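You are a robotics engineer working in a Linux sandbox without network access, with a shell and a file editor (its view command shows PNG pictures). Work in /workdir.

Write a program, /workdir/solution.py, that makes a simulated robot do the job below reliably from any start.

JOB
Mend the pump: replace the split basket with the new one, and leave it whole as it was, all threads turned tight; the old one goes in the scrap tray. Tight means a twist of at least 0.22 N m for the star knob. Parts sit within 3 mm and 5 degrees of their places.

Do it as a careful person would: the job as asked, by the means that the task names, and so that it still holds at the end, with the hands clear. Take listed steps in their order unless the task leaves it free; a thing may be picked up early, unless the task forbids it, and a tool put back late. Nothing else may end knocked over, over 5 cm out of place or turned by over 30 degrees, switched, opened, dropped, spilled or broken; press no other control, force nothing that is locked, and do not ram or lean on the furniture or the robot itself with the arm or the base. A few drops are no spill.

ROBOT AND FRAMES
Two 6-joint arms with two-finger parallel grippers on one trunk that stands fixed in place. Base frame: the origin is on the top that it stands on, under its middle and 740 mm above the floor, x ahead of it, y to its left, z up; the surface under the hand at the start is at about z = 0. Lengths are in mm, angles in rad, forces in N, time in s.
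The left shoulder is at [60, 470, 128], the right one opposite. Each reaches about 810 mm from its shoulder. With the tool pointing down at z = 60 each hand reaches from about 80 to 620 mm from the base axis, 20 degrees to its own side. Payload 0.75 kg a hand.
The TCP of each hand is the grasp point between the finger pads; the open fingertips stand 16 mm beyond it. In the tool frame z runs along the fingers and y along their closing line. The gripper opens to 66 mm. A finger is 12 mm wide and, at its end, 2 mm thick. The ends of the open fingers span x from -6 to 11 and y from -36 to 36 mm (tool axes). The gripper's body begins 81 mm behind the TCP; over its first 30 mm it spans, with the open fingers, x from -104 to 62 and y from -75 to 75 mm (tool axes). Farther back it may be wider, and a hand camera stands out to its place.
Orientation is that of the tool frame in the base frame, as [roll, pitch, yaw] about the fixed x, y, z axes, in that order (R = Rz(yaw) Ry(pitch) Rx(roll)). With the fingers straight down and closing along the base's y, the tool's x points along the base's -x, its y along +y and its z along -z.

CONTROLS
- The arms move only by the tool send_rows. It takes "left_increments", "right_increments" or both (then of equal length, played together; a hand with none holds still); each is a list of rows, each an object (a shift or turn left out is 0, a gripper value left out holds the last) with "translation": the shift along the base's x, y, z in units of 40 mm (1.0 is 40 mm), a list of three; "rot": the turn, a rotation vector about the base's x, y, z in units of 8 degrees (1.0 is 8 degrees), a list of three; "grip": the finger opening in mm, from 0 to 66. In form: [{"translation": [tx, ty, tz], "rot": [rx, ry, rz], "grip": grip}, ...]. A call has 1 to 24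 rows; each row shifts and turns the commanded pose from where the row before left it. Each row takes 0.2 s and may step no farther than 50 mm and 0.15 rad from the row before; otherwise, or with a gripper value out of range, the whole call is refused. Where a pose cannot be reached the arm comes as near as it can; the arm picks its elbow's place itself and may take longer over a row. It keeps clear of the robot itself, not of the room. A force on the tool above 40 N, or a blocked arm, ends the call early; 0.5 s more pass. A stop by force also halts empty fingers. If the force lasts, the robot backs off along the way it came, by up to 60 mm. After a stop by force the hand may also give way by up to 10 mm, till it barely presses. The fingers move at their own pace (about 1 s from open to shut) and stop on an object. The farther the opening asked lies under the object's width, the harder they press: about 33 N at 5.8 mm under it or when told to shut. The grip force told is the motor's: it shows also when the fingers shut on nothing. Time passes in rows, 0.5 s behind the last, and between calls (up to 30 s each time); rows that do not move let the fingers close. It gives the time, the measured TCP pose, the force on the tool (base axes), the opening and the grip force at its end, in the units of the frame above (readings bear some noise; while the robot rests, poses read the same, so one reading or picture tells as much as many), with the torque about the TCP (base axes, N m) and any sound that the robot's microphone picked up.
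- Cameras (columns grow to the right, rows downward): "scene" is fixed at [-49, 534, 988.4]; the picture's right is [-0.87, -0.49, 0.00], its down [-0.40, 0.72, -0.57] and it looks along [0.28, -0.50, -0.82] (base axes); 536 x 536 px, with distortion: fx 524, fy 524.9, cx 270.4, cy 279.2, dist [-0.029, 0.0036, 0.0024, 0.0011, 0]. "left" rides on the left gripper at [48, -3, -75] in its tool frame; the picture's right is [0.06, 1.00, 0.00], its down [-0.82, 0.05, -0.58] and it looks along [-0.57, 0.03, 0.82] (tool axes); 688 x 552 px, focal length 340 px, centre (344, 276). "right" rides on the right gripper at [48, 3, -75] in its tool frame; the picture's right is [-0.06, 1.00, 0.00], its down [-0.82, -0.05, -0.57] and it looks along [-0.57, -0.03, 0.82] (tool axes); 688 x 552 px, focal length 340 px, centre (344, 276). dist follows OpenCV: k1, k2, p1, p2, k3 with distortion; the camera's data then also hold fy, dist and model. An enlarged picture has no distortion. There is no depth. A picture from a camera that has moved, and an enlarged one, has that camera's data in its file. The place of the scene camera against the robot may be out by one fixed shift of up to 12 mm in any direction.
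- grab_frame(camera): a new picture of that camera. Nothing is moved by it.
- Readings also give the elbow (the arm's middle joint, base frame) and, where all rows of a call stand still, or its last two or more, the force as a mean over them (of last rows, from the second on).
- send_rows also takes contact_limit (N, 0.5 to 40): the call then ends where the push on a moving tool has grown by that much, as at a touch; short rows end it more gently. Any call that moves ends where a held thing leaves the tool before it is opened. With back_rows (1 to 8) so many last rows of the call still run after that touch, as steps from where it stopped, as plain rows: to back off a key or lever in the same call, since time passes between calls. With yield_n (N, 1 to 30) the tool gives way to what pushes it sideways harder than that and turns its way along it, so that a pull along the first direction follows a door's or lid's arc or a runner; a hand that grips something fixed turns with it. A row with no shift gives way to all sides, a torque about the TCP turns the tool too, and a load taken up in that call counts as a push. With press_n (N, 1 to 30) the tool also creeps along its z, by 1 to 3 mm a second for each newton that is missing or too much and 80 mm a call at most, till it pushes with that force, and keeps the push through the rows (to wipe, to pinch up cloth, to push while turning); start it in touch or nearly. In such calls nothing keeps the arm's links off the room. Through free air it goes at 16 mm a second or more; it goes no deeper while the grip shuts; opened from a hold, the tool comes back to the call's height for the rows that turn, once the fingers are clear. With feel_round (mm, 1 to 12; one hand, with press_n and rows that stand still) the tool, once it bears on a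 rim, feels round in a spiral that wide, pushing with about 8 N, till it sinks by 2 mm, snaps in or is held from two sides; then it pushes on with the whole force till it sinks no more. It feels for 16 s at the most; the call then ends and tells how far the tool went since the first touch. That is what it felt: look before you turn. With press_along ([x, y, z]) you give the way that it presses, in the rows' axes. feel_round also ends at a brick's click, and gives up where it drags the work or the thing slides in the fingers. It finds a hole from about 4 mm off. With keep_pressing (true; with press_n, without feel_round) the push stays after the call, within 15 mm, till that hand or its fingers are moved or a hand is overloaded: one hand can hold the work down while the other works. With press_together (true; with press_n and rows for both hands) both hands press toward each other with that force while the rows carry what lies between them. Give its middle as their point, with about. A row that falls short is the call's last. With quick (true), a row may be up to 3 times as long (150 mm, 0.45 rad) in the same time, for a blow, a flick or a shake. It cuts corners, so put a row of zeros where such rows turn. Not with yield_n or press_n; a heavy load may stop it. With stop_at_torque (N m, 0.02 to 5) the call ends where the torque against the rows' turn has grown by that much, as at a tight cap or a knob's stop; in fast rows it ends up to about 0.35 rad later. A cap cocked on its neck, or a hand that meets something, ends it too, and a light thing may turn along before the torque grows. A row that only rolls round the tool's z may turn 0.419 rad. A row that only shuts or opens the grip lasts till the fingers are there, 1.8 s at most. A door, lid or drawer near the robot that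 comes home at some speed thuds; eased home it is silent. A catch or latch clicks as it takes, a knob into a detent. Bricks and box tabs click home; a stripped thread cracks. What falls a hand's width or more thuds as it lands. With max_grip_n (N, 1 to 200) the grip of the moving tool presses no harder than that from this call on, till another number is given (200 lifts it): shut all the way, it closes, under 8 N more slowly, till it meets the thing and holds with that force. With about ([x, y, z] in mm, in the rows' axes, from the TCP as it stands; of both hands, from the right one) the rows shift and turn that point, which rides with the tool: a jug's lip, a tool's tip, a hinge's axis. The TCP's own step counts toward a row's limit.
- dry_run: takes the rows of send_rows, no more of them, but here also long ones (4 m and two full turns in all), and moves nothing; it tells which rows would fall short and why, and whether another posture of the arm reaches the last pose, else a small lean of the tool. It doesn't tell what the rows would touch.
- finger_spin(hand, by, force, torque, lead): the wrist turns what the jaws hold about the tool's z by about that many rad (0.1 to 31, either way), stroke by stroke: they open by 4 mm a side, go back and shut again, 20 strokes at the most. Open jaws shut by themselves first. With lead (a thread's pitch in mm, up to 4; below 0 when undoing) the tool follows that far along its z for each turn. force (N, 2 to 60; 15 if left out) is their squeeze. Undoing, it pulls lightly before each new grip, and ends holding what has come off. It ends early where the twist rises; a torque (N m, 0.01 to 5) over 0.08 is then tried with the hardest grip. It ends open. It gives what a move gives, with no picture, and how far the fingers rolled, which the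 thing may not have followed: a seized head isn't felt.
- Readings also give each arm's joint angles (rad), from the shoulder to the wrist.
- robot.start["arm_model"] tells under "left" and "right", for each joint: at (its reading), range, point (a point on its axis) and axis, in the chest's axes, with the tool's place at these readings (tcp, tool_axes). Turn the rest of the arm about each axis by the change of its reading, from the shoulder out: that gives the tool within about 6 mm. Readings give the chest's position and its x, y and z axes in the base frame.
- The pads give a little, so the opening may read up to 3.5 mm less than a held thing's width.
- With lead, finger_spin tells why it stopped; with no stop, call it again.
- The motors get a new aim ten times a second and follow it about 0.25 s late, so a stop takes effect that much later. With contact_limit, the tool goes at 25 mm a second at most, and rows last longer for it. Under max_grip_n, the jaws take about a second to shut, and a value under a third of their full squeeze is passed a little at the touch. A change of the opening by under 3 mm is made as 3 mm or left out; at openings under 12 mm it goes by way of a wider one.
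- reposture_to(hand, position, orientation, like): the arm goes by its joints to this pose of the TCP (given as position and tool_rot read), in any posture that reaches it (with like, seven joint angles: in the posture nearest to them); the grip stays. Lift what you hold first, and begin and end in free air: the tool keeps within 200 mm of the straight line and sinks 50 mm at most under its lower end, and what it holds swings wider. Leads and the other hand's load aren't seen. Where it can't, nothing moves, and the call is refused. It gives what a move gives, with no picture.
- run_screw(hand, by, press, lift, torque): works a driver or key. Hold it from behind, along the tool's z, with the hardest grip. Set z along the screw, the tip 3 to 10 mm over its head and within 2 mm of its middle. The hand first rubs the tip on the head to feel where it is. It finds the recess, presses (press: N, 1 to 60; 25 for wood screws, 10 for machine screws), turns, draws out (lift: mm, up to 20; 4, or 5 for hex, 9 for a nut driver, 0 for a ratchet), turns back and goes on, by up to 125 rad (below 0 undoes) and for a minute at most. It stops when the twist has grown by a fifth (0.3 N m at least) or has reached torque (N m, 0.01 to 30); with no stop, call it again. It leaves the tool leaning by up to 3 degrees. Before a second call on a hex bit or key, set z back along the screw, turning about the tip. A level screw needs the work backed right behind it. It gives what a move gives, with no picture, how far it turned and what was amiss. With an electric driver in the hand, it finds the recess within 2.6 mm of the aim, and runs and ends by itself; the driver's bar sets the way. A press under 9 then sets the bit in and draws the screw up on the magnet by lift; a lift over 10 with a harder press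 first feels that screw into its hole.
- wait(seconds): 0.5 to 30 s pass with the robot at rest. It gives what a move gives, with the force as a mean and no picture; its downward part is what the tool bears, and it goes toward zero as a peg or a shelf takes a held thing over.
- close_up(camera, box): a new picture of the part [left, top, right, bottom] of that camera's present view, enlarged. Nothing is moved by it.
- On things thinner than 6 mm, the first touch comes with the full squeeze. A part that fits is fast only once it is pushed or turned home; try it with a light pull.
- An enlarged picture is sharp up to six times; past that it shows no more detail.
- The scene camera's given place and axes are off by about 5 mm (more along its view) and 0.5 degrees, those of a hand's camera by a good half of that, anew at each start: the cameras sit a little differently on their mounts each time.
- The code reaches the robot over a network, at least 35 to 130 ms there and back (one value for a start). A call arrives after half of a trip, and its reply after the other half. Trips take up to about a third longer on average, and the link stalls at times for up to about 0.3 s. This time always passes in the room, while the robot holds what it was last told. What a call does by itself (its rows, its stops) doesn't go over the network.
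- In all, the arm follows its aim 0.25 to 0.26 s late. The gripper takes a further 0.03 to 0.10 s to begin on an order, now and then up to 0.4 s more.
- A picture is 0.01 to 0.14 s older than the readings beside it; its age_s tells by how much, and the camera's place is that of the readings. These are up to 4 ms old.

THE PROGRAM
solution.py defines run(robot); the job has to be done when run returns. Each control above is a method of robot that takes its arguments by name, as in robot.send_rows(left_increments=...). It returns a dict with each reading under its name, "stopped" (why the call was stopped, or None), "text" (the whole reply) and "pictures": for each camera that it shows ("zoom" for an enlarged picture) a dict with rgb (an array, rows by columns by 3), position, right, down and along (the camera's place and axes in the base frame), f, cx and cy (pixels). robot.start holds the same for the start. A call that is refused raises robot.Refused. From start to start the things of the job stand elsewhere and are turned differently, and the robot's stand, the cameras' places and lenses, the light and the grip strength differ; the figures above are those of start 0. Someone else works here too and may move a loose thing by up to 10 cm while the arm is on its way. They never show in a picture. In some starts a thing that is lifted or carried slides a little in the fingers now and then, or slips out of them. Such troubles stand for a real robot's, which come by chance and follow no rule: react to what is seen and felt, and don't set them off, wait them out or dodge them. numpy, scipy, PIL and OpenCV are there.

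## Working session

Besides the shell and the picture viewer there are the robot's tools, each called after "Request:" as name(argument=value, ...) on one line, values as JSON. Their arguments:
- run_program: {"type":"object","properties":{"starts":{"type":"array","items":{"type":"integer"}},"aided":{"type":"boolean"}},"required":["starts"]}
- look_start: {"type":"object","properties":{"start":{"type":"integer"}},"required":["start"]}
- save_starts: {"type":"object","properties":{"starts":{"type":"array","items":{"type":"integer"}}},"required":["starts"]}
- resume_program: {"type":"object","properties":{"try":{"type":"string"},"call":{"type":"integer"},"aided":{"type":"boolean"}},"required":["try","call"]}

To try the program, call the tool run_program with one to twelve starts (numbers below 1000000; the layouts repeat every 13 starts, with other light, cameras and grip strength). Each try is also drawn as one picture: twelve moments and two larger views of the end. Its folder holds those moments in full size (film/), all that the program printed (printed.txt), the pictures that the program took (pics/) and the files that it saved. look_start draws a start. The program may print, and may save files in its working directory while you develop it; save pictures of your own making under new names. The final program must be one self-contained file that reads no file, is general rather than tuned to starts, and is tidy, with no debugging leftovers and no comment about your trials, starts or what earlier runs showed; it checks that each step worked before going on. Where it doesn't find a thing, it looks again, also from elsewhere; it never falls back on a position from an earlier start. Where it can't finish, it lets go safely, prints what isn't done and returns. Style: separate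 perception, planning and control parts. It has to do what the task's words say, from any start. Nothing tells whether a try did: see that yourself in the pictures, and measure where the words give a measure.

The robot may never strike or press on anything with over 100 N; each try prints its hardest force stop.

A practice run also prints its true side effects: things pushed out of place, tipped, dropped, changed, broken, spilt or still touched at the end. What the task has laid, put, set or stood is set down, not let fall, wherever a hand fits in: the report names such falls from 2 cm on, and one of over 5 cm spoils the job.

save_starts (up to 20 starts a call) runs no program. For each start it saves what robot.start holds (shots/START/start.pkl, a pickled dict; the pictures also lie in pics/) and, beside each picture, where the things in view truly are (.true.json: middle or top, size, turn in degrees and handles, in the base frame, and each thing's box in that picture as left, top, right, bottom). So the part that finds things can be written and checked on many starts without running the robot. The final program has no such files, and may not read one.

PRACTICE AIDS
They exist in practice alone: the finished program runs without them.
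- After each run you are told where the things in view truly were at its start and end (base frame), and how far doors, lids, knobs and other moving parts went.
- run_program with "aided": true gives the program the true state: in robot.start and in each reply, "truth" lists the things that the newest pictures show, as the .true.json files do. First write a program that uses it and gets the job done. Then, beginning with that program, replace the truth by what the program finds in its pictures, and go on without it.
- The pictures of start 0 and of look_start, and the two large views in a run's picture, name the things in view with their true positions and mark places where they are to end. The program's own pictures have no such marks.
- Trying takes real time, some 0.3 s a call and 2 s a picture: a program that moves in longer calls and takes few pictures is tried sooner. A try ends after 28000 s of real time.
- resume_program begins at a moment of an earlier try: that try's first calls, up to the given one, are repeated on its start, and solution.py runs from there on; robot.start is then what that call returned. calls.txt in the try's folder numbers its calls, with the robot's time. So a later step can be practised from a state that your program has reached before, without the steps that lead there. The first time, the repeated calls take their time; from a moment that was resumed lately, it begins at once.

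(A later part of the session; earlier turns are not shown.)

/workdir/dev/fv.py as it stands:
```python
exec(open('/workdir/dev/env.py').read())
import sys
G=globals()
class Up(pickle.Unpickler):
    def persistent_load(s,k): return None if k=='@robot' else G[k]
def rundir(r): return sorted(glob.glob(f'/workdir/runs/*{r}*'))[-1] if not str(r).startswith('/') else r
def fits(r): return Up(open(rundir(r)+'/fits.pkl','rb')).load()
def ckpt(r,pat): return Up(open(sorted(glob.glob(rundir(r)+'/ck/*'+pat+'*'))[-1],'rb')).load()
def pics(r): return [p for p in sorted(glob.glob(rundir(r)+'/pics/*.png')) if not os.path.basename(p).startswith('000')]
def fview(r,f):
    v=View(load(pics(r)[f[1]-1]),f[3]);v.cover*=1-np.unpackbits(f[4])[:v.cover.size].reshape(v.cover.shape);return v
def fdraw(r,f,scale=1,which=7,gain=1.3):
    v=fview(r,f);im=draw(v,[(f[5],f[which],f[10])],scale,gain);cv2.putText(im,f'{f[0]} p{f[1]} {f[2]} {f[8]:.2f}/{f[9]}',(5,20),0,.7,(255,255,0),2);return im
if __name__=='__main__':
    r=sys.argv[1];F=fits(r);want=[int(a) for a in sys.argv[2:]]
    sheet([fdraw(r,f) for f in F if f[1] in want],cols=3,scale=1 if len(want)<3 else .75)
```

```bash
cd /workdir; python3 dev/fv.py 039_start175 95 97 2>&1 | tail -3; cat src/m_hand.py | sed -n 1,200p
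```

```text
# =============================================================================
# Control: what one hand does with its camera and its fingers
# =============================================================================

NUDGED, SET_DOWN, MOVED, GUESSED = (1.5, 0.5), (4, 2), (12, 5), (25, 6)     # how far a thing may be off: mm, degrees
FIRM, STRONG, MEDIUM, LIGHT, FAINT = 200, 20, 12, 8, 2                      # grips, N
EMPTY = 0.8                                                                 # shut fingers that read less hold nothing
SNUG, TIGHT = 0.14, 0.42                                                    # twists on a knob, N m
PROBES = ((0, 0), (1, 0), (-1, 0), (0, 0), (2, 0), (-2, 0), (0, 1), (0, -1),    # where to feel for a fit, by its play
          (1, 1), (-1, -1), (1, -1), (-1, 1))


def fit_part(view, kind, frame, doubt, pivot, others=(), radius=15):
    """Fit a part whose pose is roughly known; a knob may be turned any way."""
    turns = (0, -20, 20) if kind is STAR_KNOB else (0,)
    return best_of([search_shape(view, kind.shape, frame @ upright(0, 0, 0, turn * DEG), doubt, pivot, others, radius)
                    for turn in turns])


class Hand:
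    def __init__(self, arm, world, planner):
        self.arm, self.side, self.world, self.planner = arm, arm.side, world, planner
        self.part = self.hold = None    # what is held, and its pose in the tool's frame

    # --- going ---

    def points(self):
        """Points on the hand and its load, in the tool's frame."""
        load = [] if self.part is None else [transform(self.hold, self.part.kind.shape.skin())]
        return np.vstack([hand_points(self.arm.opening)] + load)

    def way_to(self, goal):
        return self.planner.route(self.side, self.arm.tool, goal, self.points(), self.world.things() + NO_GO)

    def travel(self, goal):
        """Go to a pose, clear of everything."""
        route = self.way_to(goal)
        if not route:
            raise Mishap(f"the {self.side} hand has no clear way")
        self.arm.sweep(route)

    def rest(self, swing=0.0):
        goal = self.planner.rest_pose(self.side, swing)
        if length(difference(goal, self.arm.tool) * [1, 1, 1, 200, 200, 200]) > 45:
            self.travel(goal)

    def look_at(self, point, distance):
        for goal in self.planner.look_poses(self.side, point, distance):
            route = self.way_to(goal)
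            if route:
                self.arm.sweep(route)
                return self.view()
        raise Mishap(f"the {self.side} hand can't get a look")

    # --- seeing ---

    def view(self):
        """A new picture, from which the hold of a held part is corrected."""
        view = self.arm.view()
        if self.part is not None:
            self.see_hold(view)
        return view

    def see_hold(self, view):
        tool, kind = self.arm.tool, self.part.kind
        if self.arm.opening < EMPTY:
            raise Mishap(f"the {self.part.name} slipped out of the fingers")
        axes = np.kron(np.eye(2), (tool @ self.hold)[:3, :3] @ level_axes(inverse(self.hold)))
        doubt = axes @ spread(0.6 if kind is CLAMP_BAR else 2.5, 0.5, 3, 1, 4, 1) @ axes.T
        if kind is STAR_KNOB:
            doubt += spread(0, 0, 0, 2, 2, 12)
        fit = fit_part(view, kind, tool @ self.hold, doubt, transform(tool @ self.hold, UP * kind.handle), radius=30)
        if fit.is_good(0.5):
            self.hold = inverse(tool) @ fit.frame
        return fit.is_good(0.5)

    def in_the_way(self, part=None):
        """What may hide a loose part, or else the pump, as (shape, frame) pairs."""
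        things = self.world.loose() if part is None else self.world.things(part)
        held = [] if self.part is None else [(self.part.kind.shape, self.arm.tool @ self.hold)]
        return [(things, np.eye(4))] + held

    def see_pump(self, view, drifts=(NUDGED,), guess=None, but=None):
        """Correct the pump's place; tells whether the picture shows it."""
        for drift in drifts:
            frame = self.arm.locate(view, self.world.pump_shape(but), self.world.pump if guess is None else guess,
                                    drift, self.in_the_way())
            if frame is not None:
                self.world.pump = frame
                return True
        return False

    def see_loose(self, view, part, drift=MOVED, guess=None):
        """Correct the place of a part that is not on its seat; tells whether the picture shows it."""
        if guess is None and part.fallen:
            fit = fit_freely(view, part.kind, part.frame, self.in_the_way(part), 60)
            frame = fit.frame if fit.is_good(part.kind.support) else None
        else:
            frame, others = part.frame if guess is None else guess, self.in_the_way(part)
            if part.kind is STRAINER_BASKET and drift != SET_DOWN:
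                frame = frame @ handle_turn(view, self.arm.match(view, BASKET, frame, drift, others)[0].frame)
            frame = self.arm.locate(view, part.kind.shape, frame, drift, others, part.kind.support)
        if frame is not None:
            part.frame = frame
        return frame is not None

    def see_mount(self, view, part, doubt):
        """Correct where a part sits on the pump; tells whether the picture shows it."""
        frame = self.world.frame_of(part)
        others = [(self.world.pump_shape(part), self.world.pump)]
        fit = fit_part(view, part.kind, frame, doubt, transform(frame, UP * part.kind.handle), others)
        if not fit.is_good(0.55):
            return False
        height, part.mount = part.mount[2, 3], inverse(self.world.pump) @ fit.frame
        if part.kind is STAR_KNOB and abs(part.mount[2, 3] - height) < 2.5:
            part.mount[2, 3] = height   # the count of its turns tells this far better than a picture
        return True

    def see_closely(self, part):
        """Correct the place of a part that is under the hand."""
        view = self.view()
        if part.mount is None:
            seen = self.see_loose(view, part, SET_DOWN)
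        else:
            self.see_pump(view)
            seen = self.see_mount(view, part, spread(1.5, 1.5, 1, 0.3, 0.3, 12 if part.kind is STAR_KNOB else 1))
        if not seen:
            raise Mishap(f"the {part.name} is not where it was")

    # --- taking ---

    def reach(self, part, hold):
        """Put the open fingers round a part; gives the tool's axes there."""
        arm, world, kind = self.arm, self.world, part.kind
        before = world.frame_of(part)
        arm.grip(opening_for(part))
        self.travel(backed(before @ inverse(hold)))
        self.see_closely(part)
        frame = world.frame_of(part)
        shift = transform(frame, UP * kind.handle) - transform(before, UP * kind.handle)
        grasp = frame @ inverse(hold) if part.flat else shifted(before @ inverse(hold), shift)
        arm.settle(backed(grasp), 3.0, tries=2)
        for _ in range(2):
            arm.glide(grasp, 8)
            if arm.tool[2, 3] < grasp[2, 3] + 6:
                break
        else:
            raise Mishap(f"the fingers met something at the {part.name}")
        arm.settle(grasp, 1.0, pad_of(kind), tries=4)
        return grasp[:3, :3]

    def clasp(self, part, force):
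        """Shut the fingers on a part; gives the hold."""
        hold = inverse(self.arm.tool) @ self.world.frame_of(part)
        if not (EMPTY if part.fallen else part.kind.width - 4.5) <= self.arm.grip(0, force) <= part.width + 4.5:
            raise Mishap(f"the fingers missed the {part.name}")
        return hold if part.fallen else shifted(hold, (0, -transform(hold, UP * part.kind.handle)[1], 0))

    def adopt(self, part, hold):
        self.part, self.hold, self.arm.load = part, hold, part.kind.weight
        part.frame, part.mount, part.tight, part.cramped = None, None, False, False

    def lift(self, height, guarded):
        """Draw the held part straight up; where guarded, bit by bit, letting go if it is caught."""
        arm, name = self.arm, self.part.name
        start = arm.tool
        for rise in (7, 16, 28) if guarded else ():
            arm.glide(shifted(start, UP * rise), 5, free=False)
            if arm.tool[2, 3] < start[2, 3] + rise - 9:
                arm.glide(start, 5, free=False)
                self.let_go()
                raise Mishap(f"the {name} is caught")
        arm.glide(shifted(start, UP * height), 10)

    def take(self, part, hold):
        on_pump, raised = part.mount is not None, self.world.frame_of(part)[2, 3] > RIM_Z / 2
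        axes = self.reach(part, hold)
        if on_pump and part.kind is STAR_KNOB:
            Knobwork(self, part, axes).unscrew()
        else:
            self.adopt(part, self.clasp(part, FIRM))
            self.lift(lift_for(part, on_pump), on_pump or raised)
        self.view()

    def come_clear(self, part):
        """Get away from the work on a part after a mishap, with the part if it is still held."""
        arm = self.arm
        if self.part is not None and arm.grip(0, FIRM) < EMPTY:
            self.let_go()
        if self.part is None:
            arm.grip(OPEN)
            if arm.tool[2, 3] < 300:
                self.withdraw()
            return
        frame = arm.tool @ self.hold
        on_pump = length((frame - self.world.pump @ part.seat)[:2, 3]) < 40
        rise = (part.seat[2, 3] if on_pump else 0.0) + lift_for(part, on_pump) - frame[2, 3]
        if rise > 5:
```

View /tmp/a.png

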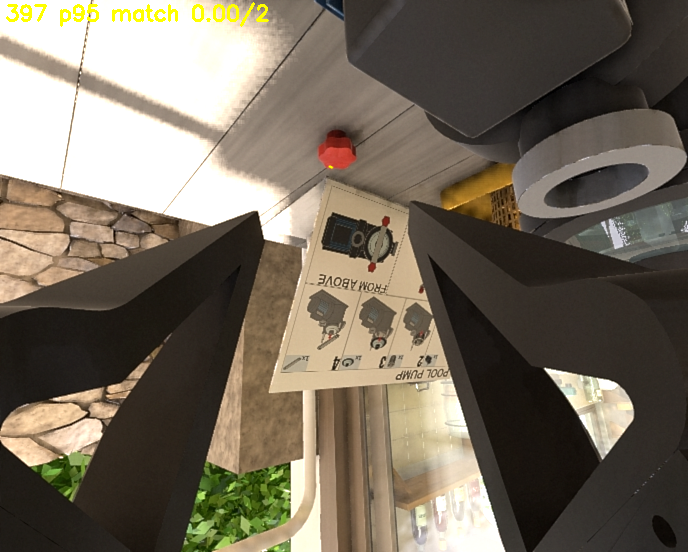

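```bash
cd /workdir; cat src/h_plan.py; cat /tmp/p145.py | head -40; ls runs/039_start175/ck | tail -12
```

```text
# =============================================================================
# Planning: holds, places and routes.  A hold is a part's pose in the tool's frame.
# =============================================================================

APPROACH = 35.0     # the straight way into a grasp, along the fingers
MARGIN = 25.0       # what the hand keeps clear of things by, where it can
LEAST_GAP = 10.0
SPACING, LEAST_SPACING = 28.0, 14.0     # between things on the table
LEAST_EASE = 0.3
LEAST_SWING = 45 * DEG
CAMERA = np.array([48.0, 0.0, -75.0])   # about where it sits, in the tool's frame
ANYWHERE, SEAT, TRAY_PLACE = "table", "seat", "tray"


@lru_cache
def hand_points(opening):
    """Points on the fingers, the gripper's body and the wrist, in the tool's frame."""
    shape = box((-30, -75, -125), (30, 75, -81)) + box((-104, -35, -135), (70, 35, -81)) + cylinder(42, -230, -125)
    shape += box((35, -25, -81), (70, 25, -62))
    for low_x, high_x, thick, low_z, high_z in ((-6, 11, 4, 4, 16), (-15, 16, 17, -20, 4), (-29, 21, 36, -81, -20)):
        shape += box((low_x, opening / 2, low_z), (high_x, opening / 2 + thick, high_z))
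        shape += box((low_x, -opening / 2 - thick, low_z), (high_x, -opening / 2, high_z))
    return shape.skin(26)


def opening_for(part):
    return part.width + 17


def pad_of(kind):
    """The point of the tool that takes a part's handle; a knob's is on the wrist's axis."""
    return np.array([0.0 if kind is STAR_KNOB else 2.5, 0.0, kind.depth])


def grasp_of(kind, frame, axes):
    """The tool pose, with these axes, that takes a part at frame by its handle."""
    return pose(transform(frame, UP * kind.handle) - axes @ pad_of(kind), axes)


def hold_for(kind, heading, tilt):
    return inverse(grasp_of(kind, np.eye(4), pointing(heading, tilt)))


def usual_holds(part, outward, on_pump):
    """Holds on a standing part; outward is the heading, in its frame, away from the arm."""
    on_stud = on_pump and part.kind is STAR_KNOB
    turns = (0,) if on_stud else (0, -30, 30, -60, 60, -90, 90)
    headings = (0.0, math.pi) if part.flat else [outward + turn * DEG for turn in turns]
    tilts = range(0, 41, 2 if on_stud else 4)
    return [hold_for(part.kind, heading, tilt * DEG) for heading in headings for tilt in tilts]


def lowest(kind, frame):
    return transform(frame, kind.whole.skin(8))[:, 2].min()


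def drawn_back(part, frame, holds):
    """Holds on a fallen part, each as deep as the hand stays clear of the part and of what it lies on."""
    hand, floor = hand_points(opening_for(part)), lowest(part.kind, frame)
    for deepest in holds:
        depths = [shifted(deepest, UP * back) for back in range(0, 15 - part.kind.depth, 3)]
        yield from [hold for hold in depths if transform(frame @ inverse(hold), hand)[:, 2].min() > floor + 1.5
                    and part.kind.whole.gap(within(hold, hand)).min() > 0][:1]


def rescue_holds(part, frame):
    """Holds from all round on the handle of a fallen part."""
    steps = int(np.clip(lean_of(frame) / DEG + 24, 40, 176) / 8)
    headings = (0.0, math.pi) if part.flat else bearing(-frame[2, :3]) + np.arange(12) * TURN / 12
    offsets = (0, -32, 32, -64, 64) if part.kind is CLAMP_BAR else (0,)
    return drawn_back(part, frame, [hold_for(part.kind, heading, step * 8 * DEG) @ pose((offset, 0, 0))
                                    for heading, step, offset in product(headings, range(-steps, steps + 1), offsets)])


def pinches(part, frame):
    """Holds that serve only to shift a fallen part: any way across a knob, or on the rim of a lying basket."""
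    tools = []
    if part.kind is STAR_KNOB:
        turns = [pointing(heading * DEG, tilt * DEG) for heading in range(0, 360, 15) for tilt in range(0, 49, 8)]
        tools = [pose(transform(frame, part.kind.middle) - axes @ pad_of(part.kind), axes) for axes in turns]
    elif part.rolls:
        for turn, roll in product(range(-24, 25, 8), (-90, 90)):
            rim = frame @ upright(0, 0, 98, bearing(frame[2, :3]) + turn * DEG)
            tools.append(rim @ pose((61, 0, 0), turn_y(-90 * DEG) @ turn_z(roll * DEG)))
    return drawn_back(part, frame, [inverse(tool) @ frame for tool in tools])


def tilt_of(hold):
    """How far the fingers lean from the held part's axis."""
    return math.acos(np.clip(-hold[2, 2], -1, 1))


def stance(kind, hold):
    """How a held part meets the table at the origin: upright, or leaning as far as it takes to keep the hand up."""
    body, behind = hand_points(kind.width), upright(0, 0, 0, -bearing(-hold[2, :3]))
    for lean in range(0, 121, 4):
        frame = inverse(behind) @ kind.resting(-lean) @ behind if lean else np.eye(4)
        if transform(frame @ inverse(hold), body[body[:, 2] < -30])[:, 2].min() > LEAST_GAP + 2:
            break
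    return frame


def backed(tool, distance=APPROACH):
    return shifted(tool, -distance * tool[:3, 2])


def level_axes(tool):
    """Upright axes with y under the fingers' closing line."""
    return turn_z(bearing(tool[:3, 1]) - TURN / 4)


def hangs_straight(axes):
    return -axes[2, 2] > math.cos(3 * DEG)


def lift_for(part, on_pump):
    """How far a part goes straight up from its place before it is free."""
    if not on_pump:
        return 60.0 if part.kind is STRAINER_BASKET else 40.0
    return (RIM_Z + 28 if part.kind is STRAINER_BASKET else STUD_TOP + 13) - part.seat[2, 3]


@dataclass
class Carry:
    """A way to take a part: with which arm, how held, to which goal, and to which spot if it is to change hands."""
    cost: float
    side: str
    hold: np.ndarray
    goal: str
    relay: np.ndarray = None


class Planner:
    def __init__(self, world, chains):
        self.world, self.chains, self.spacing = world, chains, SPACING

    # --- single poses ---

    def rest_pose(self, side, swing=0.0, radius=240.0):
        """Up and out of the way, swung by so much toward the middle."""
        shoulder = self.chains[side].shoulder
        heading = -math.copysign(swing, shoulder[1])
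        return pose(shoulder * (1, 1, 0) + turn_z(heading) @ (radius, 0, 345), pointing(heading, 5 * DEG))

    def gaps(self, side, q, cloud, obstacles):
        """How far the forearm, and a cloud of points, stay off the obstacles and off the unknown areas."""
        forearm = self.chains[side].forearm(q)
        return np.array([min(gap(cloud).min(), gap(forearm).min() - ARM_RADIUS)
                         for gap in (obstacles.gap, self.world.table.clearance)])

    def look_poses(self, side, point, distance):
        """Poses from which the hand's camera sees point past the fingers, from about that far, best first."""
        chain, things = self.chains[side], self.world.things()
        heading, obstacles, hidden = bearing(point - chain.shoulder), things + NO_GO, []
        for turn, farther in product((0, 90, -90, 150, -150), (0, 50, 100, 160, -50)):
            ray = np.array([-math.sin(15 * DEG), 0, math.cos(15 * DEG)])
            for tilt in range(0, 61, 5):
                axes = pointing(heading + turn * DEG, tilt * DEG)
                tool = pose(point - axes @ (CAMERA + (distance + farther) * ray), axes)
                cloud = transform(tool, hand_points(OPEN))
                if chain.ease(tool) > 0.6 and self.gaps(side, chain.angles(tool), cloud, obstacles).min() > MARGIN:
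                    if things.hides(transform(tool, CAMERA), point[None] - 45 * axes @ ray).any():
                        hidden.append(tool)
                    else:
                        yield tool
                    break
        yield from hidden

    def raised(self, side, tool, rise):
        """The tool pose so much higher, leaning outward as far as its reach demands, or None."""
        chain = self.chains[side]
        axis = np.cross(tool[:3, 3] - chain.shoulder, UP)
        for lean in range(0, 31, 5):
            higher = nudge(np.r_[UP * rise, axis / length(axis) * lean * DEG], tool[:3, 3]) @ tool
            if chain.ease(higher) > LEAST_EASE:
                return higher
        return None

    def swing(self, side, frame, axes):
        """How far the tool can turn either way, from these axes, about a knob on its stud."""
        if hangs_straight(axes):
            return 2.6
        top = levelled(frame, KNOB_Z + THREAD)
        for turn in range(80, 0, -5):
            ends = [grasp_of(STAR_KNOB, top, turn_z(s * turn * DEG) @ axes) for s in (-1, 1)]
            if all(self.chains[side].ease(end) > 0.55 for end in ends):
                return turn * DEG
        return 0.0

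    # --- holds and places ---

    def strain(self, side, part, frame, hold, on_pump, obstacles):
        """How awkward it is to have a part so held at frame, or None; less need be spared once it is in the hand."""
        chain, tool, held = self.chains[side], frame @ inverse(hold), self.world.frame_of(part) is None
        ease = min(chain.ease(t) for t in (tool, shifted(tool, UP * lift_for(part, on_pump)), backed(tool)))
        if ease < (0 if held else LEAST_EASE):
            return None
        if on_pump and part.kind is STAR_KNOB and not held and self.swing(side, frame, tool[:3, :3]) < LEAST_SWING:
            return None
        hand = hand_points(opening_for(part))
        points, tips, q = transform(tool, hand), hand[:, 2] >= -30, chain.angles(tool)
        gap, leeway = self.gaps(side, q, points[~tips], obstacles)
        gap = min(gap, obstacles.gap(points[tips]).min() + LEAST_GAP * part.fallen, points[~tips, 2].min(),
                  PUMP.gap(within(self.world.pump, points[~tips])).min())
        if gap < (4 if held else LEAST_GAP):
            return None
        return 14 * (1 - ease) + 3 * abs(q[5]) + 6 * abs(q[3]) + max(0.0, MARGIN - gap) + max(0.0, MARGIN - leeway)

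    def obstacles_for(self, part, on_pump):
        """What the whole hand has to keep clear of at a part; on the pump, the fingertips may come near that."""
        return NO_GO + (self.world.loose([part]) if on_pump else self.world.things(part))

    def holds(self, side, part, frame, on_pump, on_fallen=rescue_holds):
        """The holds in which an arm can take a part at frame, as (cost, hold), best first."""
        obstacles, outward = self.obstacles_for(part, on_pump), bearing(frame[:3, 3] - self.chains[side].shoulder)
        found = []
        for hold in on_fallen(part, frame) if part.fallen else usual_holds(part, outward - yaw_of(frame), on_pump):
            strain = self.strain(side, part, frame, hold, on_pump, obstacles)
            if strain is not None:
                tilt = max(tilt_of(hold), tilt_of(frame @ inverse(hold))) / DEG
                offset = length(transform(hold, UP * part.kind.handle) - pad_of(part.kind))
                found.append((strain + tilt * (2 if part.kind is STAR_KNOB else 0.7) + 0.4 * offset, hold))
        return sorted(found, key=lambda option: option[0])

    def facing(self, side, position, hold, turns):
        """Frames at position in which the hand points outward, but for the turns (degrees)."""
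        outward = bearing(position - self.chains[side].shoulder) - bearing(-hold[0, :3])
        return [upright(*position, outward + turn * DEG) for turn in turns]

    def spots(self, side, part):
        """Bare places on the table for a part, as (cost, position), its berth and then the best first."""
        world, radius = self.world, np.abs(part.kind.shape.edges[:, :2]).max()
        reach = 0.5 * radius if part.kind is CLAMP_BAR else radius
        places = world.table.grid[::5, ::5].reshape(-1, 3)
        room = np.minimum(world.table.room(places), world.taken(part).gap(places + UP * 10) - 15) - reach
        out = np.linalg.norm((places - self.chains[side].shoulder)[:, :2], axis=1)
        excess = [(70 - room) / 2.5, (120 - places[:, 0]) / 8, (np.abs(places[:, 1]) - 430) / 12,
                  (130 - ROBOT.gap(places + UP * 150)) / 4, (130 - world.table.clearance(places)) / 4]
        from_pump = np.linalg.norm(places - world.pump[:3, 3], axis=1)
        cost = np.abs(out - 360) / 12 + from_pump / 60 + np.maximum(excess, 0).sum(0)
        order = [i for i in np.argsort(cost) if room[i] > self.spacing - 14 and 190 < out[i] < 640]
        return ([] if part.berth is None else [(0.0, part.berth[:3, 3])]) + [(cost[i], places[i]) for i in order]

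    def with_room(self, part, frames):
        """Those of the frames, all at one spot, at which a part stands on bare table, clear of everything else."""
        skin = part.kind.shape.skin() * (1, 1, 0)
        points = np.array([transform(frame, skin) for frame in frames])
        kept = part.berth is not None and length((frames[0] - part.berth)[:2, 3]) < 1
        free = self.world.taken(part).gap(points + UP * 10).min(1) > (LEAST_SPACING if kept else self.spacing)
        free &= self.world.table.room(points).min(1) > (4 if kept else 12)
        return [frame for frame, is_free in zip(frames, free) if is_free]

    def places(self, side, part, hold, goal):
        """Where a held part can go, as (cost, frame), best first."""
        world, kind = self.world, part.kind
        obstacles = self.obstacles_for(part, goal == SEAT)
        if goal == SEAT:
            seat = world.pump @ part.seat
            if kind is STAR_KNOB:
                groups = [[(0.0, frame) for frame in self.facing(side, seat[:3, 3], hold, (0,))]]
            else:
                turns, cost = ((0, 180), 4.0) if kind.flat else (range(0, 360, 30), 25.0)
                groups = [[(cost if turn else 0.0, seat @ upright(0, 0, 0, turn * DEG)) for turn in turns]]
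        elif goal == TRAY_PLACE:
            groups = [[(abs(x) + abs(y), frame) for x in (0, -12, 12) for y in (0, -12, 12) for frame in
                       self.facing(side, transform(world.tray.frame, (x, y, TRAY_FLOOR)), hold, range(-90, 91, 30))]]
        else:
            if world.old.mount is not None:
                obstacles += BASKET.placed(world.tray.frame)
            standing = stance(kind, hold)
            groups = ([(cost, frame @ standing) for frame in
                       self.with_room(part, self.facing(side, spot, hold, range(-90, 91, 30)))]
                      for cost, spot in self.spots(side, part)[:150])
        found = []
        for group in groups:
            strains = [(cost, frame, self.strain(side, part, frame, hold, goal == SEAT, obstacles))
                       for cost, frame in group]
            found += [(cost + strain, frame) for cost, frame, strain in strains if strain is not None]
            if len(found) > 25:
                break
        return sorted(found, key=lambda option: option[0])

    def direct(self, part, frame, on_pump, goal, sides):
        """The best way to bring a part from frame to goal in one hold, or None."""
        best, most = None, 2 if goal == ANYWHERE and not part.fallen else None
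        for side in sides:
            for cost, hold in self.holds(side, part, frame, on_pump)[:most]:
                if best is not None and cost >= best.cost:
                    break
                places = self.places(side, part, hold, goal)
                if places:
                    total = cost + places[0][0] * (0.5 if goal == ANYWHERE else 1.0)
                    if best is None or total < best.cost:
                        best = Carry(total, side, hold, goal)
        return best

    def carry(self, part, goal):
        """The best way to bring a part to goal, or None; one that has fallen or changes hands goes by the table."""
        frame, on_pump, goal = self.world.frame_of(part), part.mount is not None, ANYWHERE if part.fallen else goal
        best = self.direct(part, frame, on_pump, goal, self.chains)
        if best is None and part.fallen:
            ways = (way for side in self.chains for way in self.relays(part, frame, False, side, side, goal))
            return next(ways, None)
        if goal == ANYWHERE or (best is not None and best.cost < 55):
            return best
        end = self.world.pump @ part.seat if goal == SEAT else self.world.tray.frame
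        for second in self.chains:
            if self.direct(part, end, goal == SEAT, goal, [second]) is None:
                continue
            for first in self.chains:
                for relay in islice(self.relays(part, frame, on_pump, first, second, goal), 6):
                    if best is None or relay.cost < best.cost:
                        best = relay
                    if relay.cost < 70:
                        break
        return best

    def relays(self, part, frame, on_pump, first, second, goal):
        """Ways for one arm to bring a part to a spot from which the second can take it to goal."""
        holds, obstacles = self.holds(first, part, frame, on_pump, pinches)[:8], self.obstacles_for(part, False)
        foot = transform(frame, part.kind.middle) * (1, 1, 0) + UP * lowest(part.kind, frame)
        attitude = shifted(frame, -foot) if part.fallen else np.eye(4)
        shoulders = np.array([self.chains[side].shoulder for side in (first, second)])
        spots = sorted(self.spots(first, part), key=lambda s: s[0] / 4 + max(400, *map(length, s[1] - shoulders)) / 10)
        for _, spot in spots[:40 if holds else 0]:
            for place in self.with_room(part, [upright(*spot, turn * DEG) for turn in range(0, 360, 30)]):
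                place = place @ attitude
                strains = [(cost, hold, self.strain(first, part, place, hold, False, obstacles))
                           for cost, hold in holds]
                ways = [(cost + strain, hold) for cost, hold, strain in strains if strain is not None]
                onward = self.direct(part, place, False, goal, [second]) if ways else None
                if onward is not None:
                    cost, hold = min(ways, key=lambda way: way[0])
                    yield Carry(30 + max(cost, onward.cost), first, hold, ANYWHERE, place)
                    break

    def keep_berths(self):
        """Keep places on the table for what changes hands or comes off; tells whether there is room for all."""
        world = self.world
        for part in world.parts:
            part.berth = None
        parked = [(part, ANYWHERE) for part in [world.lid, world.bar] + world.knobs]
        for part, goal in [(world.old, TRAY_PLACE), (world.new, SEAT)] + parked:
            way = self.carry(part, goal)
            if way is None:
                return False
            part.berth = self.places(way.side, part, way.hold, goal)[0][1] if goal == ANYWHERE else way.relay
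        return True

    # --- routes ---

    def route(self, side, start, goal, points, obstacles):
        """Tool poses between which the arm can go by its joints from start to goal, or None.

        points are those of the hand and its load, in the tool's frame.
        """
        chain = self.chains[side]

        def gaps(q):
            """From the known things and from the unknown areas; and where the tool is."""
            tool = chain.tool(q)
            cloud = transform(tool, points)
            room = self.gaps(side, q, cloud, obstacles)
            return np.minimum(room, (min(cloud[:, 2].min() + 8, chain.elbow_room(q)), np.inf)), tool[:3, 3]

        nodes = [start, goal]
        for end in (start, goal):
            nodes += [self.raised(side, end, rise) for rise in (40, 90, 150, 220, 300) if end[2, 3] + rise < 520]
            for rise in (0, 70):
                nodes += [self.raised(side, shifted(end, turn_z(turn * DEG) @ (100, 0, 0)), rise)
                          for turn in range(0, 360, 45)]
        nodes = [node for node in nodes if node is not None]
        postures = np.array([chain.angles(node) for node in nodes])
        ends = [gaps(q) for q in postures[:2]]

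        def toll(q):
            """What it costs to pass through a posture that comes near things."""
            room, place = gaps(q)
            near_ends = [at_end - (1.5, 6) + 0.3 * length(place - end) for at_end, end in ends]
            due = np.min([(MARGIN, MARGIN)] + near_ends, axis=0)
            return np.inf if room[0] < min(due[0], LEAST_GAP) else np.maximum(due - room, 0) @ (300, 150)

        lengths = np.linalg.norm((postures[:, None] - postures) * [400, 450, 350, 100, 150, 30], axis=-1) + 60
        costs, checked = lengths + [toll(q) for q in postures], set()
        while True:
            before = dijkstra(costs, indices=0, return_predecessors=True)[1]
            if before[1] < 0:
                return None
            order = [1]
            while order[0] != 0:
                order.insert(0, before[order[0]])
            legs = [leg for leg in zip(order, order[1:]) if leg not in checked]
            if not legs:
                return [nodes[i] for i in order[1:]]
            a, b = legs[0]
            costs[a, b] += max(map(toll, np.linspace(postures[a], postures[b], 3 + int(lengths[a, b] / 22))[1:-1]))
            checked.add((a, b))
exec(open('/workdir/dev/fv.py').read().split("if __name__")[0])
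def brief(f): return None if f is None else np.round(np.r_[f[:3,3],math.degrees(yaw_of(f)),math.degrees(lean_of(f))],1)
for ck in ('0036*','0329*','0368_failed*'):
    n,J=Up(open(glob.glob('/workdir/runs/037_start145/ck/'+ck)[0],'rb')).load();W,P=J.world,J.planner;P.spacing=SPACING
    c=P.carry(W.old,TRAY_PLACE);print('  carry',None if c is None else (c.cost,c.side,tilt_of(c.hold)/DEG,brief(c.relay)))
0140_star_knob_table.pkl
0193_clamp_bar_table.pkl
0194_mishap.pkl
0229_strainer_lid_table.pkl
0255_split_basket_tray.pkl
0288_new_basket_seat.pkl
0324_strainer_lid_seat.pkl
0355_clamp_bar_seat.pkl
0392_star_knob_seat.pkl
0431_failed.pkl
0431_mishap.pkl
0434_end.pkl
```

```bash
cd /workdir; cat src/f_world.py; cat src/d_view.py
```

```text
# =============================================================================
# Perception: what is where
# =============================================================================

ROBOT = (cylinder(55, 0, 80) + joined(cylinder(32, z, z + 80, (-0.3 * (z - 20), 0)) for z in range(80, 720, 80))
         + joined(cylinder(102, 0, 20, (x, y)) + cylinder(68, 0, 170, (x, y)) + box((-140, y - 45, 0), (0, y + 45, 75))
                  for x, y in SHOULDERS))
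SIDES = box((-900, 690, -100), (900, 990, 990)) + box((-900, -990, -100), (900, -690, 990))     # where walls may stand
NO_GO = ROBOT + SIDES


class World:
    """The pump, the loose parts and the table, in the base frame."""

    def __init__(self):
        self.pump = None
        self.table = Table()
        self.knobs = [Part("star knob", STAR_KNOB, upright(0, y, KNOB_Z)) for y in (STUD_Y, -STUD_Y)]
        self.bar = Part("clamp bar", CLAMP_BAR, upright(0, 0, BAR_Z, TURN / 4))
        self.lid = Part("strainer lid", STRAINER_LID, upright(0, 0, LID_Z))
        self.old = Part("split basket", STRAINER_BASKET, upright(0, 0, BASKET_Z))
        self.new = Part("new basket", STRAINER_BASKET, self.old.seat)
        self.tray = Part("scrap tray", SCRAP_TRAY)
        self.parts = self.knobs + [self.bar, self.lid, self.old, self.new, self.tray]
        for part in self.knobs + [self.bar, self.lid, self.old]:
            part.mount = part.seat

    def frame_of(self, part):
        return part.frame if part.mount is None else self.pump @ part.mount

    def standing(self):
        """The parts that stand upright off the pump."""
        return [part for part in self.parts if part.frame is not None and not part.fallen]

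    def twins(self, part):
        """The frames of the other parts that look like a part."""
        frames = [self.frame_of(other) for other in self.parts if other.kind is part.kind and other is not part]
        return [frame for frame in frames if frame is not None]

    def landing_areas(self, part, centre, half):
        """Where a part may have fallen, up to half mm from centre: on the table, on or in the pot, or on its seat."""
        pot, seat = self.pump[:3, 3], part.seat[2, 3]
        levels = {RIM_Z + 6, min(RIM_Z + 6, seat + 58), seat} if length((centre - pot)[:2]) < half + 110 else ()
        return [(centre * (1, 1, 0), half)] + [(pot + UP * z, 110) for z in levels]

    def could_rest(self, part, frame):
        """Whether a part could lie still at frame: in the pot, against another thing, or on the table alone."""
        points = transform(frame, part.kind.whole.skin(8))
        gap = (self.things(part) + ROBOT).gap(points).min()
        if gap < 12:
            return gap > -16 or length((transform(frame, part.kind.middle) - self.pump[:3, 3])[:2]) < 54
        askew = min(abs(lean_of(frame) / DEG - lean) for lean in part.kind.leans)
        return abs(points[:, 2].min()) < 16 and askew < (15 if part.kind is STAR_KNOB else 7)

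    def note_landing(self, part, frame):
        """Take in that a part is at frame, on its seat or not; a knob on its stud can only be level."""
        mount = inverse(self.pump) @ frame
        part.frame, part.mount = frame, None
        part.cramped = self.things(part).gap(transform(frame, part.kind.shape.skin())).min() < 12
        if length((mount - part.seat)[:2, 3]) < 12 and mount[2, 3] > part.seat[2, 3] - 12 and lean_of(mount) < 18 * DEG:
            level = upright(*part.seat[:2, 3], mount[2, 3], yaw_of(mount))
            part.frame, part.mount = None, level if part.kind is STAR_KNOB else mount

    def pump_shape(self, but=None):
        """The pump with the parts that show on it, in its own frame."""
        shut = self.lid.mount is not None
        shown = [part for part in self.parts if part.mount is not None and part is not but
                 and not (shut and part.kind is STRAINER_BASKET)]
        return joined([PUMP] + [OPEN_POT] * (not shut) + [part.kind.shape.placed(part.mount) for part in shown])

    def loose(self, but=()):
        """The things that stand on the table."""
        return joined(part.kind.shape.placed(part.frame)
                      for part in self.parts if part.frame is not None and part not in but)

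    def things(self, *but):
        """Everything that stands about, but for the given parts."""
        pump = [] if self.pump is None else [self.pump_shape(but[0] if but else None).placed(self.pump)]
        return joined(pump + [self.loose(but)])

    def taken(self, part):
        """What leaves a part no room on the table: the other things and their berths; the baskets take turns."""
        others = [other for other in self.parts if other is not part and {other.kind, part.kind} != {STRAINER_BASKET}]
        berths = [other.kind.shape.placed(other.berth) for other in others if other.berth is not None]
        return joined([self.things(part), ROBOT] + berths)


# =============================================================================
# Perception: fitting a shape to a picture
# =============================================================================


class View:
    """A picture, with the pose that its camera is believed to have."""

    FAR = 1e5

    def __init__(self, picture, frame=None):
        self.rgb = picture["rgb"]
        self.height, self.width = self.rgb.shape[:2]
        self.focal = np.array([picture["f"], picture.get("fy", picture["f"])])
        self.centre = np.array([picture["cx"], picture["cy"]]) - 0.5
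        self.dist = picture.get("dist")
        if frame is None:
            axes = np.column_stack([picture[name] for name in ("right", "down", "along")])
            frame = pose(picture["position"], Rotation.from_matrix(axes).as_matrix())
        self.frame = frame
        self.cover = np.full((self.height, self.width), self.FAR, np.float32)   # the depth past which nothing shows
        smooth = cv2.GaussianBlur(self.rgb.astype(np.float32), (0, 0), 0.7)
        red, green, blue = cv2.split(smooth + 12)
        self.layers = cv2.merge([np.sqrt((red + green + blue) / 3) / 4,
                                 (red - green) / (red + green) * 1.6,
                                 (green - blue) / (green + blue) * 1.6])

    @property
    def eye(self):
        return self.frame[:3, 3]

    def project(self, points):
        """Pixels and depths of points."""
        local = within(self.frame, points)
        depth = local[..., 2]
        plane = local[..., :2] / np.maximum(depth, 1.0)[..., None]
        if self.dist is not None:
            k1, k2, p1, p2, k3 = self.dist
            x, y = np.clip(plane[..., 0], -1.5, 1.5), np.clip(plane[..., 1], -1.5, 1.5)
            r2 = x * x + y * y
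            gain = 1 + r2 * (k1 + r2 * (k2 + r2 * k3))
            plane = np.stack([x * gain + 2 * p1 * x * y + p2 * (r2 + 2 * x * x),
                              y * gain + p1 * (r2 + 2 * y * y) + 2 * p2 * x * y], -1)
        return plane * self.focal + self.centre, depth

    def shows(self, points, margin=4):
        """Which points fall in the picture, clear of its blocked parts."""
        pixel, depth = self.project(points)
        inside = ((depth > 15) & (pixel.min(-1) >= margin)
                  & (pixel[..., 0] < self.width - margin) & (pixel[..., 1] < self.height - margin))
        pixel = np.where(inside[..., None], pixel, 0).astype(int)
        return inside & (depth < self.cover[pixel[..., 1], pixel[..., 0]])

    def block(self, points, margin=0.0):
        """Block what lies behind the convex outline of points, widened by margin mm."""
        pixels, depth = self.project(points)
        if depth.min() > 15:
            outline = cv2.convexHull(np.round(np.clip(pixels, -5000, 5000)).astype(np.int32))
            cover = cv2.fillConvexPoly(self.cover.copy(), outline, depth.min() - margin)
            thickness = 1 + min(250, round(2 * margin * self.focal[0] / depth.min()))
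            cv2.polylines(cover, [outline], True, depth.min() - margin, thickness)
            self.cover = np.minimum(self.cover, cover)

    def changed_since(self, earlier):
        """This view, with all blocked that looks as it did in an earlier one from the same place."""
        unlike = np.linalg.norm(cv2.blur(self.layers - earlier.layers, (3, 3)), axis=-1) > 0.25
        unlike = cv2.morphologyEx(unlike.astype(np.uint8), cv2.MORPH_OPEN, np.ones((3, 3)))
        news = copy(self)
        news.cover = self.cover * cv2.dilate(unlike, np.ones((19, 19)))
        return news

    def sample(self, image, pixels):
        grid = np.ascontiguousarray(pixels, np.float32)
        return cv2.remap(image, grid, None, cv2.INTER_LINEAR, borderMode=cv2.BORDER_REPLICATE)


def in_sight(shape, edges, eye):
    """Which edge points the shape itself lets be seen; coloured ones count on its outline only."""
    seen = ~shape.hides(eye, edges[:, :3])
    coloured = np.isin(edges[:, 9], (RED, YELLOW))
    if coloured.any():
        beside = edges[coloured, :3] + 3 * edges[coloured, 6:9]
        seen[coloured] &= ~shape.hides(2 * beside - eye, beside)
    return seen


def hidden_by(others, eye, points):
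    """Which points lie behind any of the (shape, frame) pairs."""
    hidden = np.zeros(len(points), bool)
    for shape, frame in others:
        hidden |= shape.hides(within(frame, eye), within(frame, points), -1.0)
    return hidden


def visible_edges(view, shape, frame, others=()):
    """The shape's edge points that the view should show; others are (shape, frame) in the way."""
    eye = within(frame, view.eye)
    edges = shape.edges_from(eye)
    points = transform(frame, edges[:, :3])
    keep = view.shows(points) & in_sight(shape, edges, eye) & ~hidden_by(others, view.eye, points)
    edges = edges[keep]
    pixels, _ = view.project(points[keep])
    ahead, _ = view.project(transform(frame, edges[:, :3] + 0.5 * edges[:, 3:6]))
    scale = 0.5 * view.focal[0] / np.maximum(view.project(points[keep])[1], 1)
    return edges[np.linalg.norm(ahead - pixels, axis=1) > 0.2 * scale]


def edge_pixels(view, edges, frame):
    """Pixels of edge points, and the unit normals there that point off their faces."""
    pixels, _ = view.project(transform(frame, edges[:, :3]))
    tangent = view.project(transform(frame, edges[:, :3] + 0.5 * edges[:, 3:6]))[0] - pixels
    out = view.project(transform(frame, edges[:, :3] + 0.5 * edges[:, 6:9]))[0] - pixels
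    normal = np.c_[tangent[:, 1], -tangent[:, 0]] / np.maximum(np.linalg.norm(tangent, axis=1), 1e-9)[:, None]
    return pixels, normal * np.where((normal * out).sum(1) < 0, -1, 1)[:, None]


def contrast(slope, cues):
    """How strongly the slopes of the three layers (last axis) speak for the cues."""
    light, red, yellow = slope[..., 0], slope[..., 1], slope[..., 2]
    by_cue = [np.sqrt(light ** 2 + red ** 2 + yellow ** 2), -light, -red, -yellow, light]
    return np.choose(np.asarray(cues, int), by_cue)


def find_edges(view, pixels, normals, cues, reach):
    """Search along each normal; gives the offset of the likeliest edge and its weight."""
    count = int(reach) + 3
    steps = np.arange(-count, count + 1)
    grid = pixels[:, None] + steps[None, :, None] * normals[:, None]
    sideways = np.c_[-normals[:, 1], normals[:, 0]][:, None]
    profile = np.mean([view.sample(view.layers, grid + s * sideways) for s in (-2, -1, 0, 1, 2)], axis=0)
    slope = contrast((profile[:, 2:] - profile[:, :-2]) / 2, cues[:, None])
    left, middle, right = slope[:, :-2], slope[:, 1:-1], slope[:, 2:]
    offset = steps[2:-2] + np.clip(0.5 * (left - right) / np.minimum(left - 2 * middle + right, -1e-9), -0.5, 0.5)
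    strength = np.where((middle > np.maximum(left, 0)) & (middle >= right), middle, 0)
    weight = np.clip((strength - 0.012) / 0.03, 0, 1)
    best = np.argmax(weight * np.sqrt(strength) * np.exp(-2 * (offset / reach) ** 2), axis=1)
    index = np.arange(len(pixels))
    return offset[index, best], weight[index, best]


@dataclass
class Fit:
    frame: np.ndarray        # the fitted pose
    information: np.ndarray  # what the picture alone tells about a nudge about the pivot
    support: float           # share of the expected edge points that were found in place
    count: int               # number of expected edge points

    @property
    def merit(self):
        """High where the match is unlikely to be one by chance."""
        return self.support ** 3 * math.sqrt(self.count)

    def is_good(self, support=0.6, count=24):
        return self.support >= support and self.count >= count


def fit_shape(view, shape, frame, doubt, pivot=None, others=(), reach=12.0, start=None):
    """Move shape from frame until its edges match the picture's.

    doubt is the covariance of frame as a nudge about pivot; start is a better first guess.
    """
    pivot = frame[:3, 3] if pivot is None else pivot
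    prior = np.linalg.inv(doubt)
    change = np.zeros(6)
    if start is not None:
        motion = start @ inverse(frame)
        change = np.r_[transform(motion, pivot) - pivot, rotation_vector(motion[:3, :3])]
    probes = np.diag([0.05, 0.05, 0.05, 3e-4, 3e-4, 3e-4])
    information, support, count = np.zeros((6, 6)), 0.0, 0
    for search in [r for r in (32, 24, 16, 12, 8, 6, 4) if r <= reach] + [3, 2.5, 2.5]:
        now = nudge(change, pivot) @ frame
        edges = visible_edges(view, shape, now, others)
        if len(edges) < 8:
            return Fit(frame, np.zeros((6, 6)), 0.0, len(edges))
        pixels, normals = edge_pixels(view, edges, now)
        offset, weight = find_edges(view, pixels, normals, edges[:, 9], search)
        jacobian = np.column_stack([
            ((view.project(transform(nudge(change + probe, pivot) @ frame, edges[:, :3]))[0] - pixels)
             * normals).sum(1) / probe.sum() for probe in probes])
        step = np.zeros(6)
        for tolerance in (search, search / 2, search / 3, search / 3):
            trust = weight / (1 + ((offset - jacobian @ step) / tolerance) ** 2) ** 2 / (0.7 + search / 3) ** 2
            information = jacobian.T @ (trust[:, None] * jacobian)
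            step = np.linalg.solve(information + prior, jacobian.T @ (trust * offset) - prior @ change)
        change += step
        support = float(np.mean((weight > 0.2) & (np.abs(offset - jacobian @ step) < 1.2)))
        count = len(edges)
    return Fit(nudge(change, pivot) @ frame, information, support, count)


def best_shifts(view, shape, frame, radius, others=(), keep=3):
    """Poses near frame at which the outline, slid up to radius pixels over the picture, matches best, with scores."""
    edges = visible_edges(view, shape, frame, others)
    if len(edges) < 8:
        return []
    edges = edges[::1 + len(edges) // 250]
    pixels, normals = edge_pixels(view, edges, frame)
    layers = cv2.GaussianBlur(view.layers, (0, 0), 2.5)
    steps = np.arange(-(radius // 3), radius // 3 + 1) * 3.0
    shifts = np.stack(np.meshgrid(steps, steps), -1).reshape(-1, 2)
    grid = pixels[:, None] + shifts[None]
    slope = view.sample(layers, grid + 3 * normals[:, None]) - view.sample(layers, grid - 3 * normals[:, None])
    depth = view.project(transform(frame, edges[:, :3]).mean(0))[1]
    free = view.sample(view.cover, grid) > depth
    answers = np.clip(contrast(slope, edges[:, 9:]), -0.1, 0.3) * free
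    score = answers.mean(0).reshape(len(steps), -1).astype(np.float32)
    peaks = np.flatnonzero(score >= cv2.dilate(score, np.ones((5, 5))))
    return [(score.flat[i], shifted(frame, view.frame[:3, :2] @ shifts[i] * depth / view.focal[0]))
            for i in peaks[np.argsort(-score.flat[peaks])[:keep]]]


def best_of(fits):
    """The fit that explains most, where one that shows little of the shape counts for less."""
    most = max(fit.count for fit in fits)
    return max(fits, key=lambda fit: fit.support * min(fit.count, 0.8 * most))


def search_shape(view, shape, frame, doubt, pivot=None, others=(), radius=45):
    """Like fit_shape, for a frame that may be out by up to radius pixels and turned in the picture."""
    middle = transform(frame, shape.edges[:, :3].mean(0))
    ray = (middle - view.eye) / length(middle - view.eye)
    turns = min(2, int(math.sqrt(ray @ doubt[3:, 3:] @ ray) / (2 * DEG))) if radius > 24 else 0
    guesses = [guess for turn in range(-turns, turns + 1) for guess in
               best_shifts(view, shape, nudge(np.r_[0, 0, 0, ray * turn * 4.5 * DEG], middle) @ frame, radius, others)]
    starts = [None] + [start for _, start in sorted(guesses, key=lambda guess: -guess[0])[:3 + turns]]
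    return best_of([fit_shape(view, shape, frame, doubt, pivot, others, 12, start) for start in starts])
```

```bash
cd /workdir; cat dev/fv.py | head -60; sed -n 1,400p src/k_arm.py | grep -n "def view" -A28
```

```text
exec(open('/workdir/dev/env.py').read())
import sys
G=globals()
class Up(pickle.Unpickler):
    def persistent_load(s,k): return None if k=='@robot' else G[k]
def rundir(r): return sorted(glob.glob(f'/workdir/runs/*{r}*'))[-1] if not str(r).startswith('/') else r
def fits(r): return Up(open(rundir(r)+'/fits.pkl','rb')).load()
def ckpt(r,pat): return Up(open(sorted(glob.glob(rundir(r)+'/ck/*'+pat+'*'))[-1],'rb')).load()
def pics(r): return [p for p in sorted(glob.glob(rundir(r)+'/pics/*.png')) if not os.path.basename(p).startswith('000')]
def fview(r,f):
    v=View(load(pics(r)[f[1]-1]),f[3]);v.cover*=1-np.unpackbits(f[4])[:v.cover.size].reshape(v.cover.shape);return v
def fdraw(r,f,scale=1,which=7,gain=1.3):
    v=fview(r,f);im=draw(v,[(f[5],f[which],f[10])],scale,gain);cv2.putText(im,f'{f[0]} p{f[1]} {f[2]} {f[8]:.2f}/{f[9]}',(5,20),0,.7,(255,255,0),2);return im
if __name__=='__main__':
    r=sys.argv[1];F=fits(r);want=[int(a) for a in sys.argv[2:]]
    sheet([fdraw(r,f) for f in F if f[1] in want],cols=3,scale=1 if len(want)<3 else .75)
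243:    def view(self):
244-        """A new picture from the hand's camera, with the fingers masked out."""
245-        tool = self.tool
246-        view = View(self.picture(), tool @ self.mount)
247-        mask_fingers(view, tool, self.opening)
248-        return view
249-
250-    def calibrate(self):
251-        """Find how the camera sits on the hand, with one more picture of the open fingers; tells if that worked."""
252-        self.samples.append(self.picture())
253-        mount = camera_mount(self.samples, self.mount)
254-        if mount is not None:
255-            self.mount = mount
256-        return mount is not None
257-
258-    def match(self, view, shape, frame, drift, others=()):
259-        """Fit an upright shape in the hand's picture.
260-
261-        drift (mm, degrees) is how far the thing may lie from frame on its level. Gives the
262-        fit and the covariances of the hand's error and of the drift, about the TCP.
263-        """
264-        pivot = self.tool[:3, 3]
265-        own = self.error.doubt(self.q, self.load) + spread(0.3, 0.3, 0.3, 0.1, 0.1, 0.1)
266-        lever = np.eye(6)
267-        lever[:3, 3:] = np.cross(np.eye(3), pivot - frame[:3, 3]).T
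268-        loose = lever @ spread(drift[0], drift[0], 0, 0, 0, drift[1]) @ lever.T
269-        depth = max(80.0, view.project(transform(frame, shape.edges[:, :3].mean(0)))[1])
270-        radius = 1000 * math.sqrt(np.trace(own[3:, 3:])) + 1000 * math.sqrt(np.trace((own + loose)[:3, :3]) / 3) / depth
271-        fit = search_shape(view, shape, frame, 2 * own + loose, pivot, others, int(np.clip(radius, 9, 120)))
```

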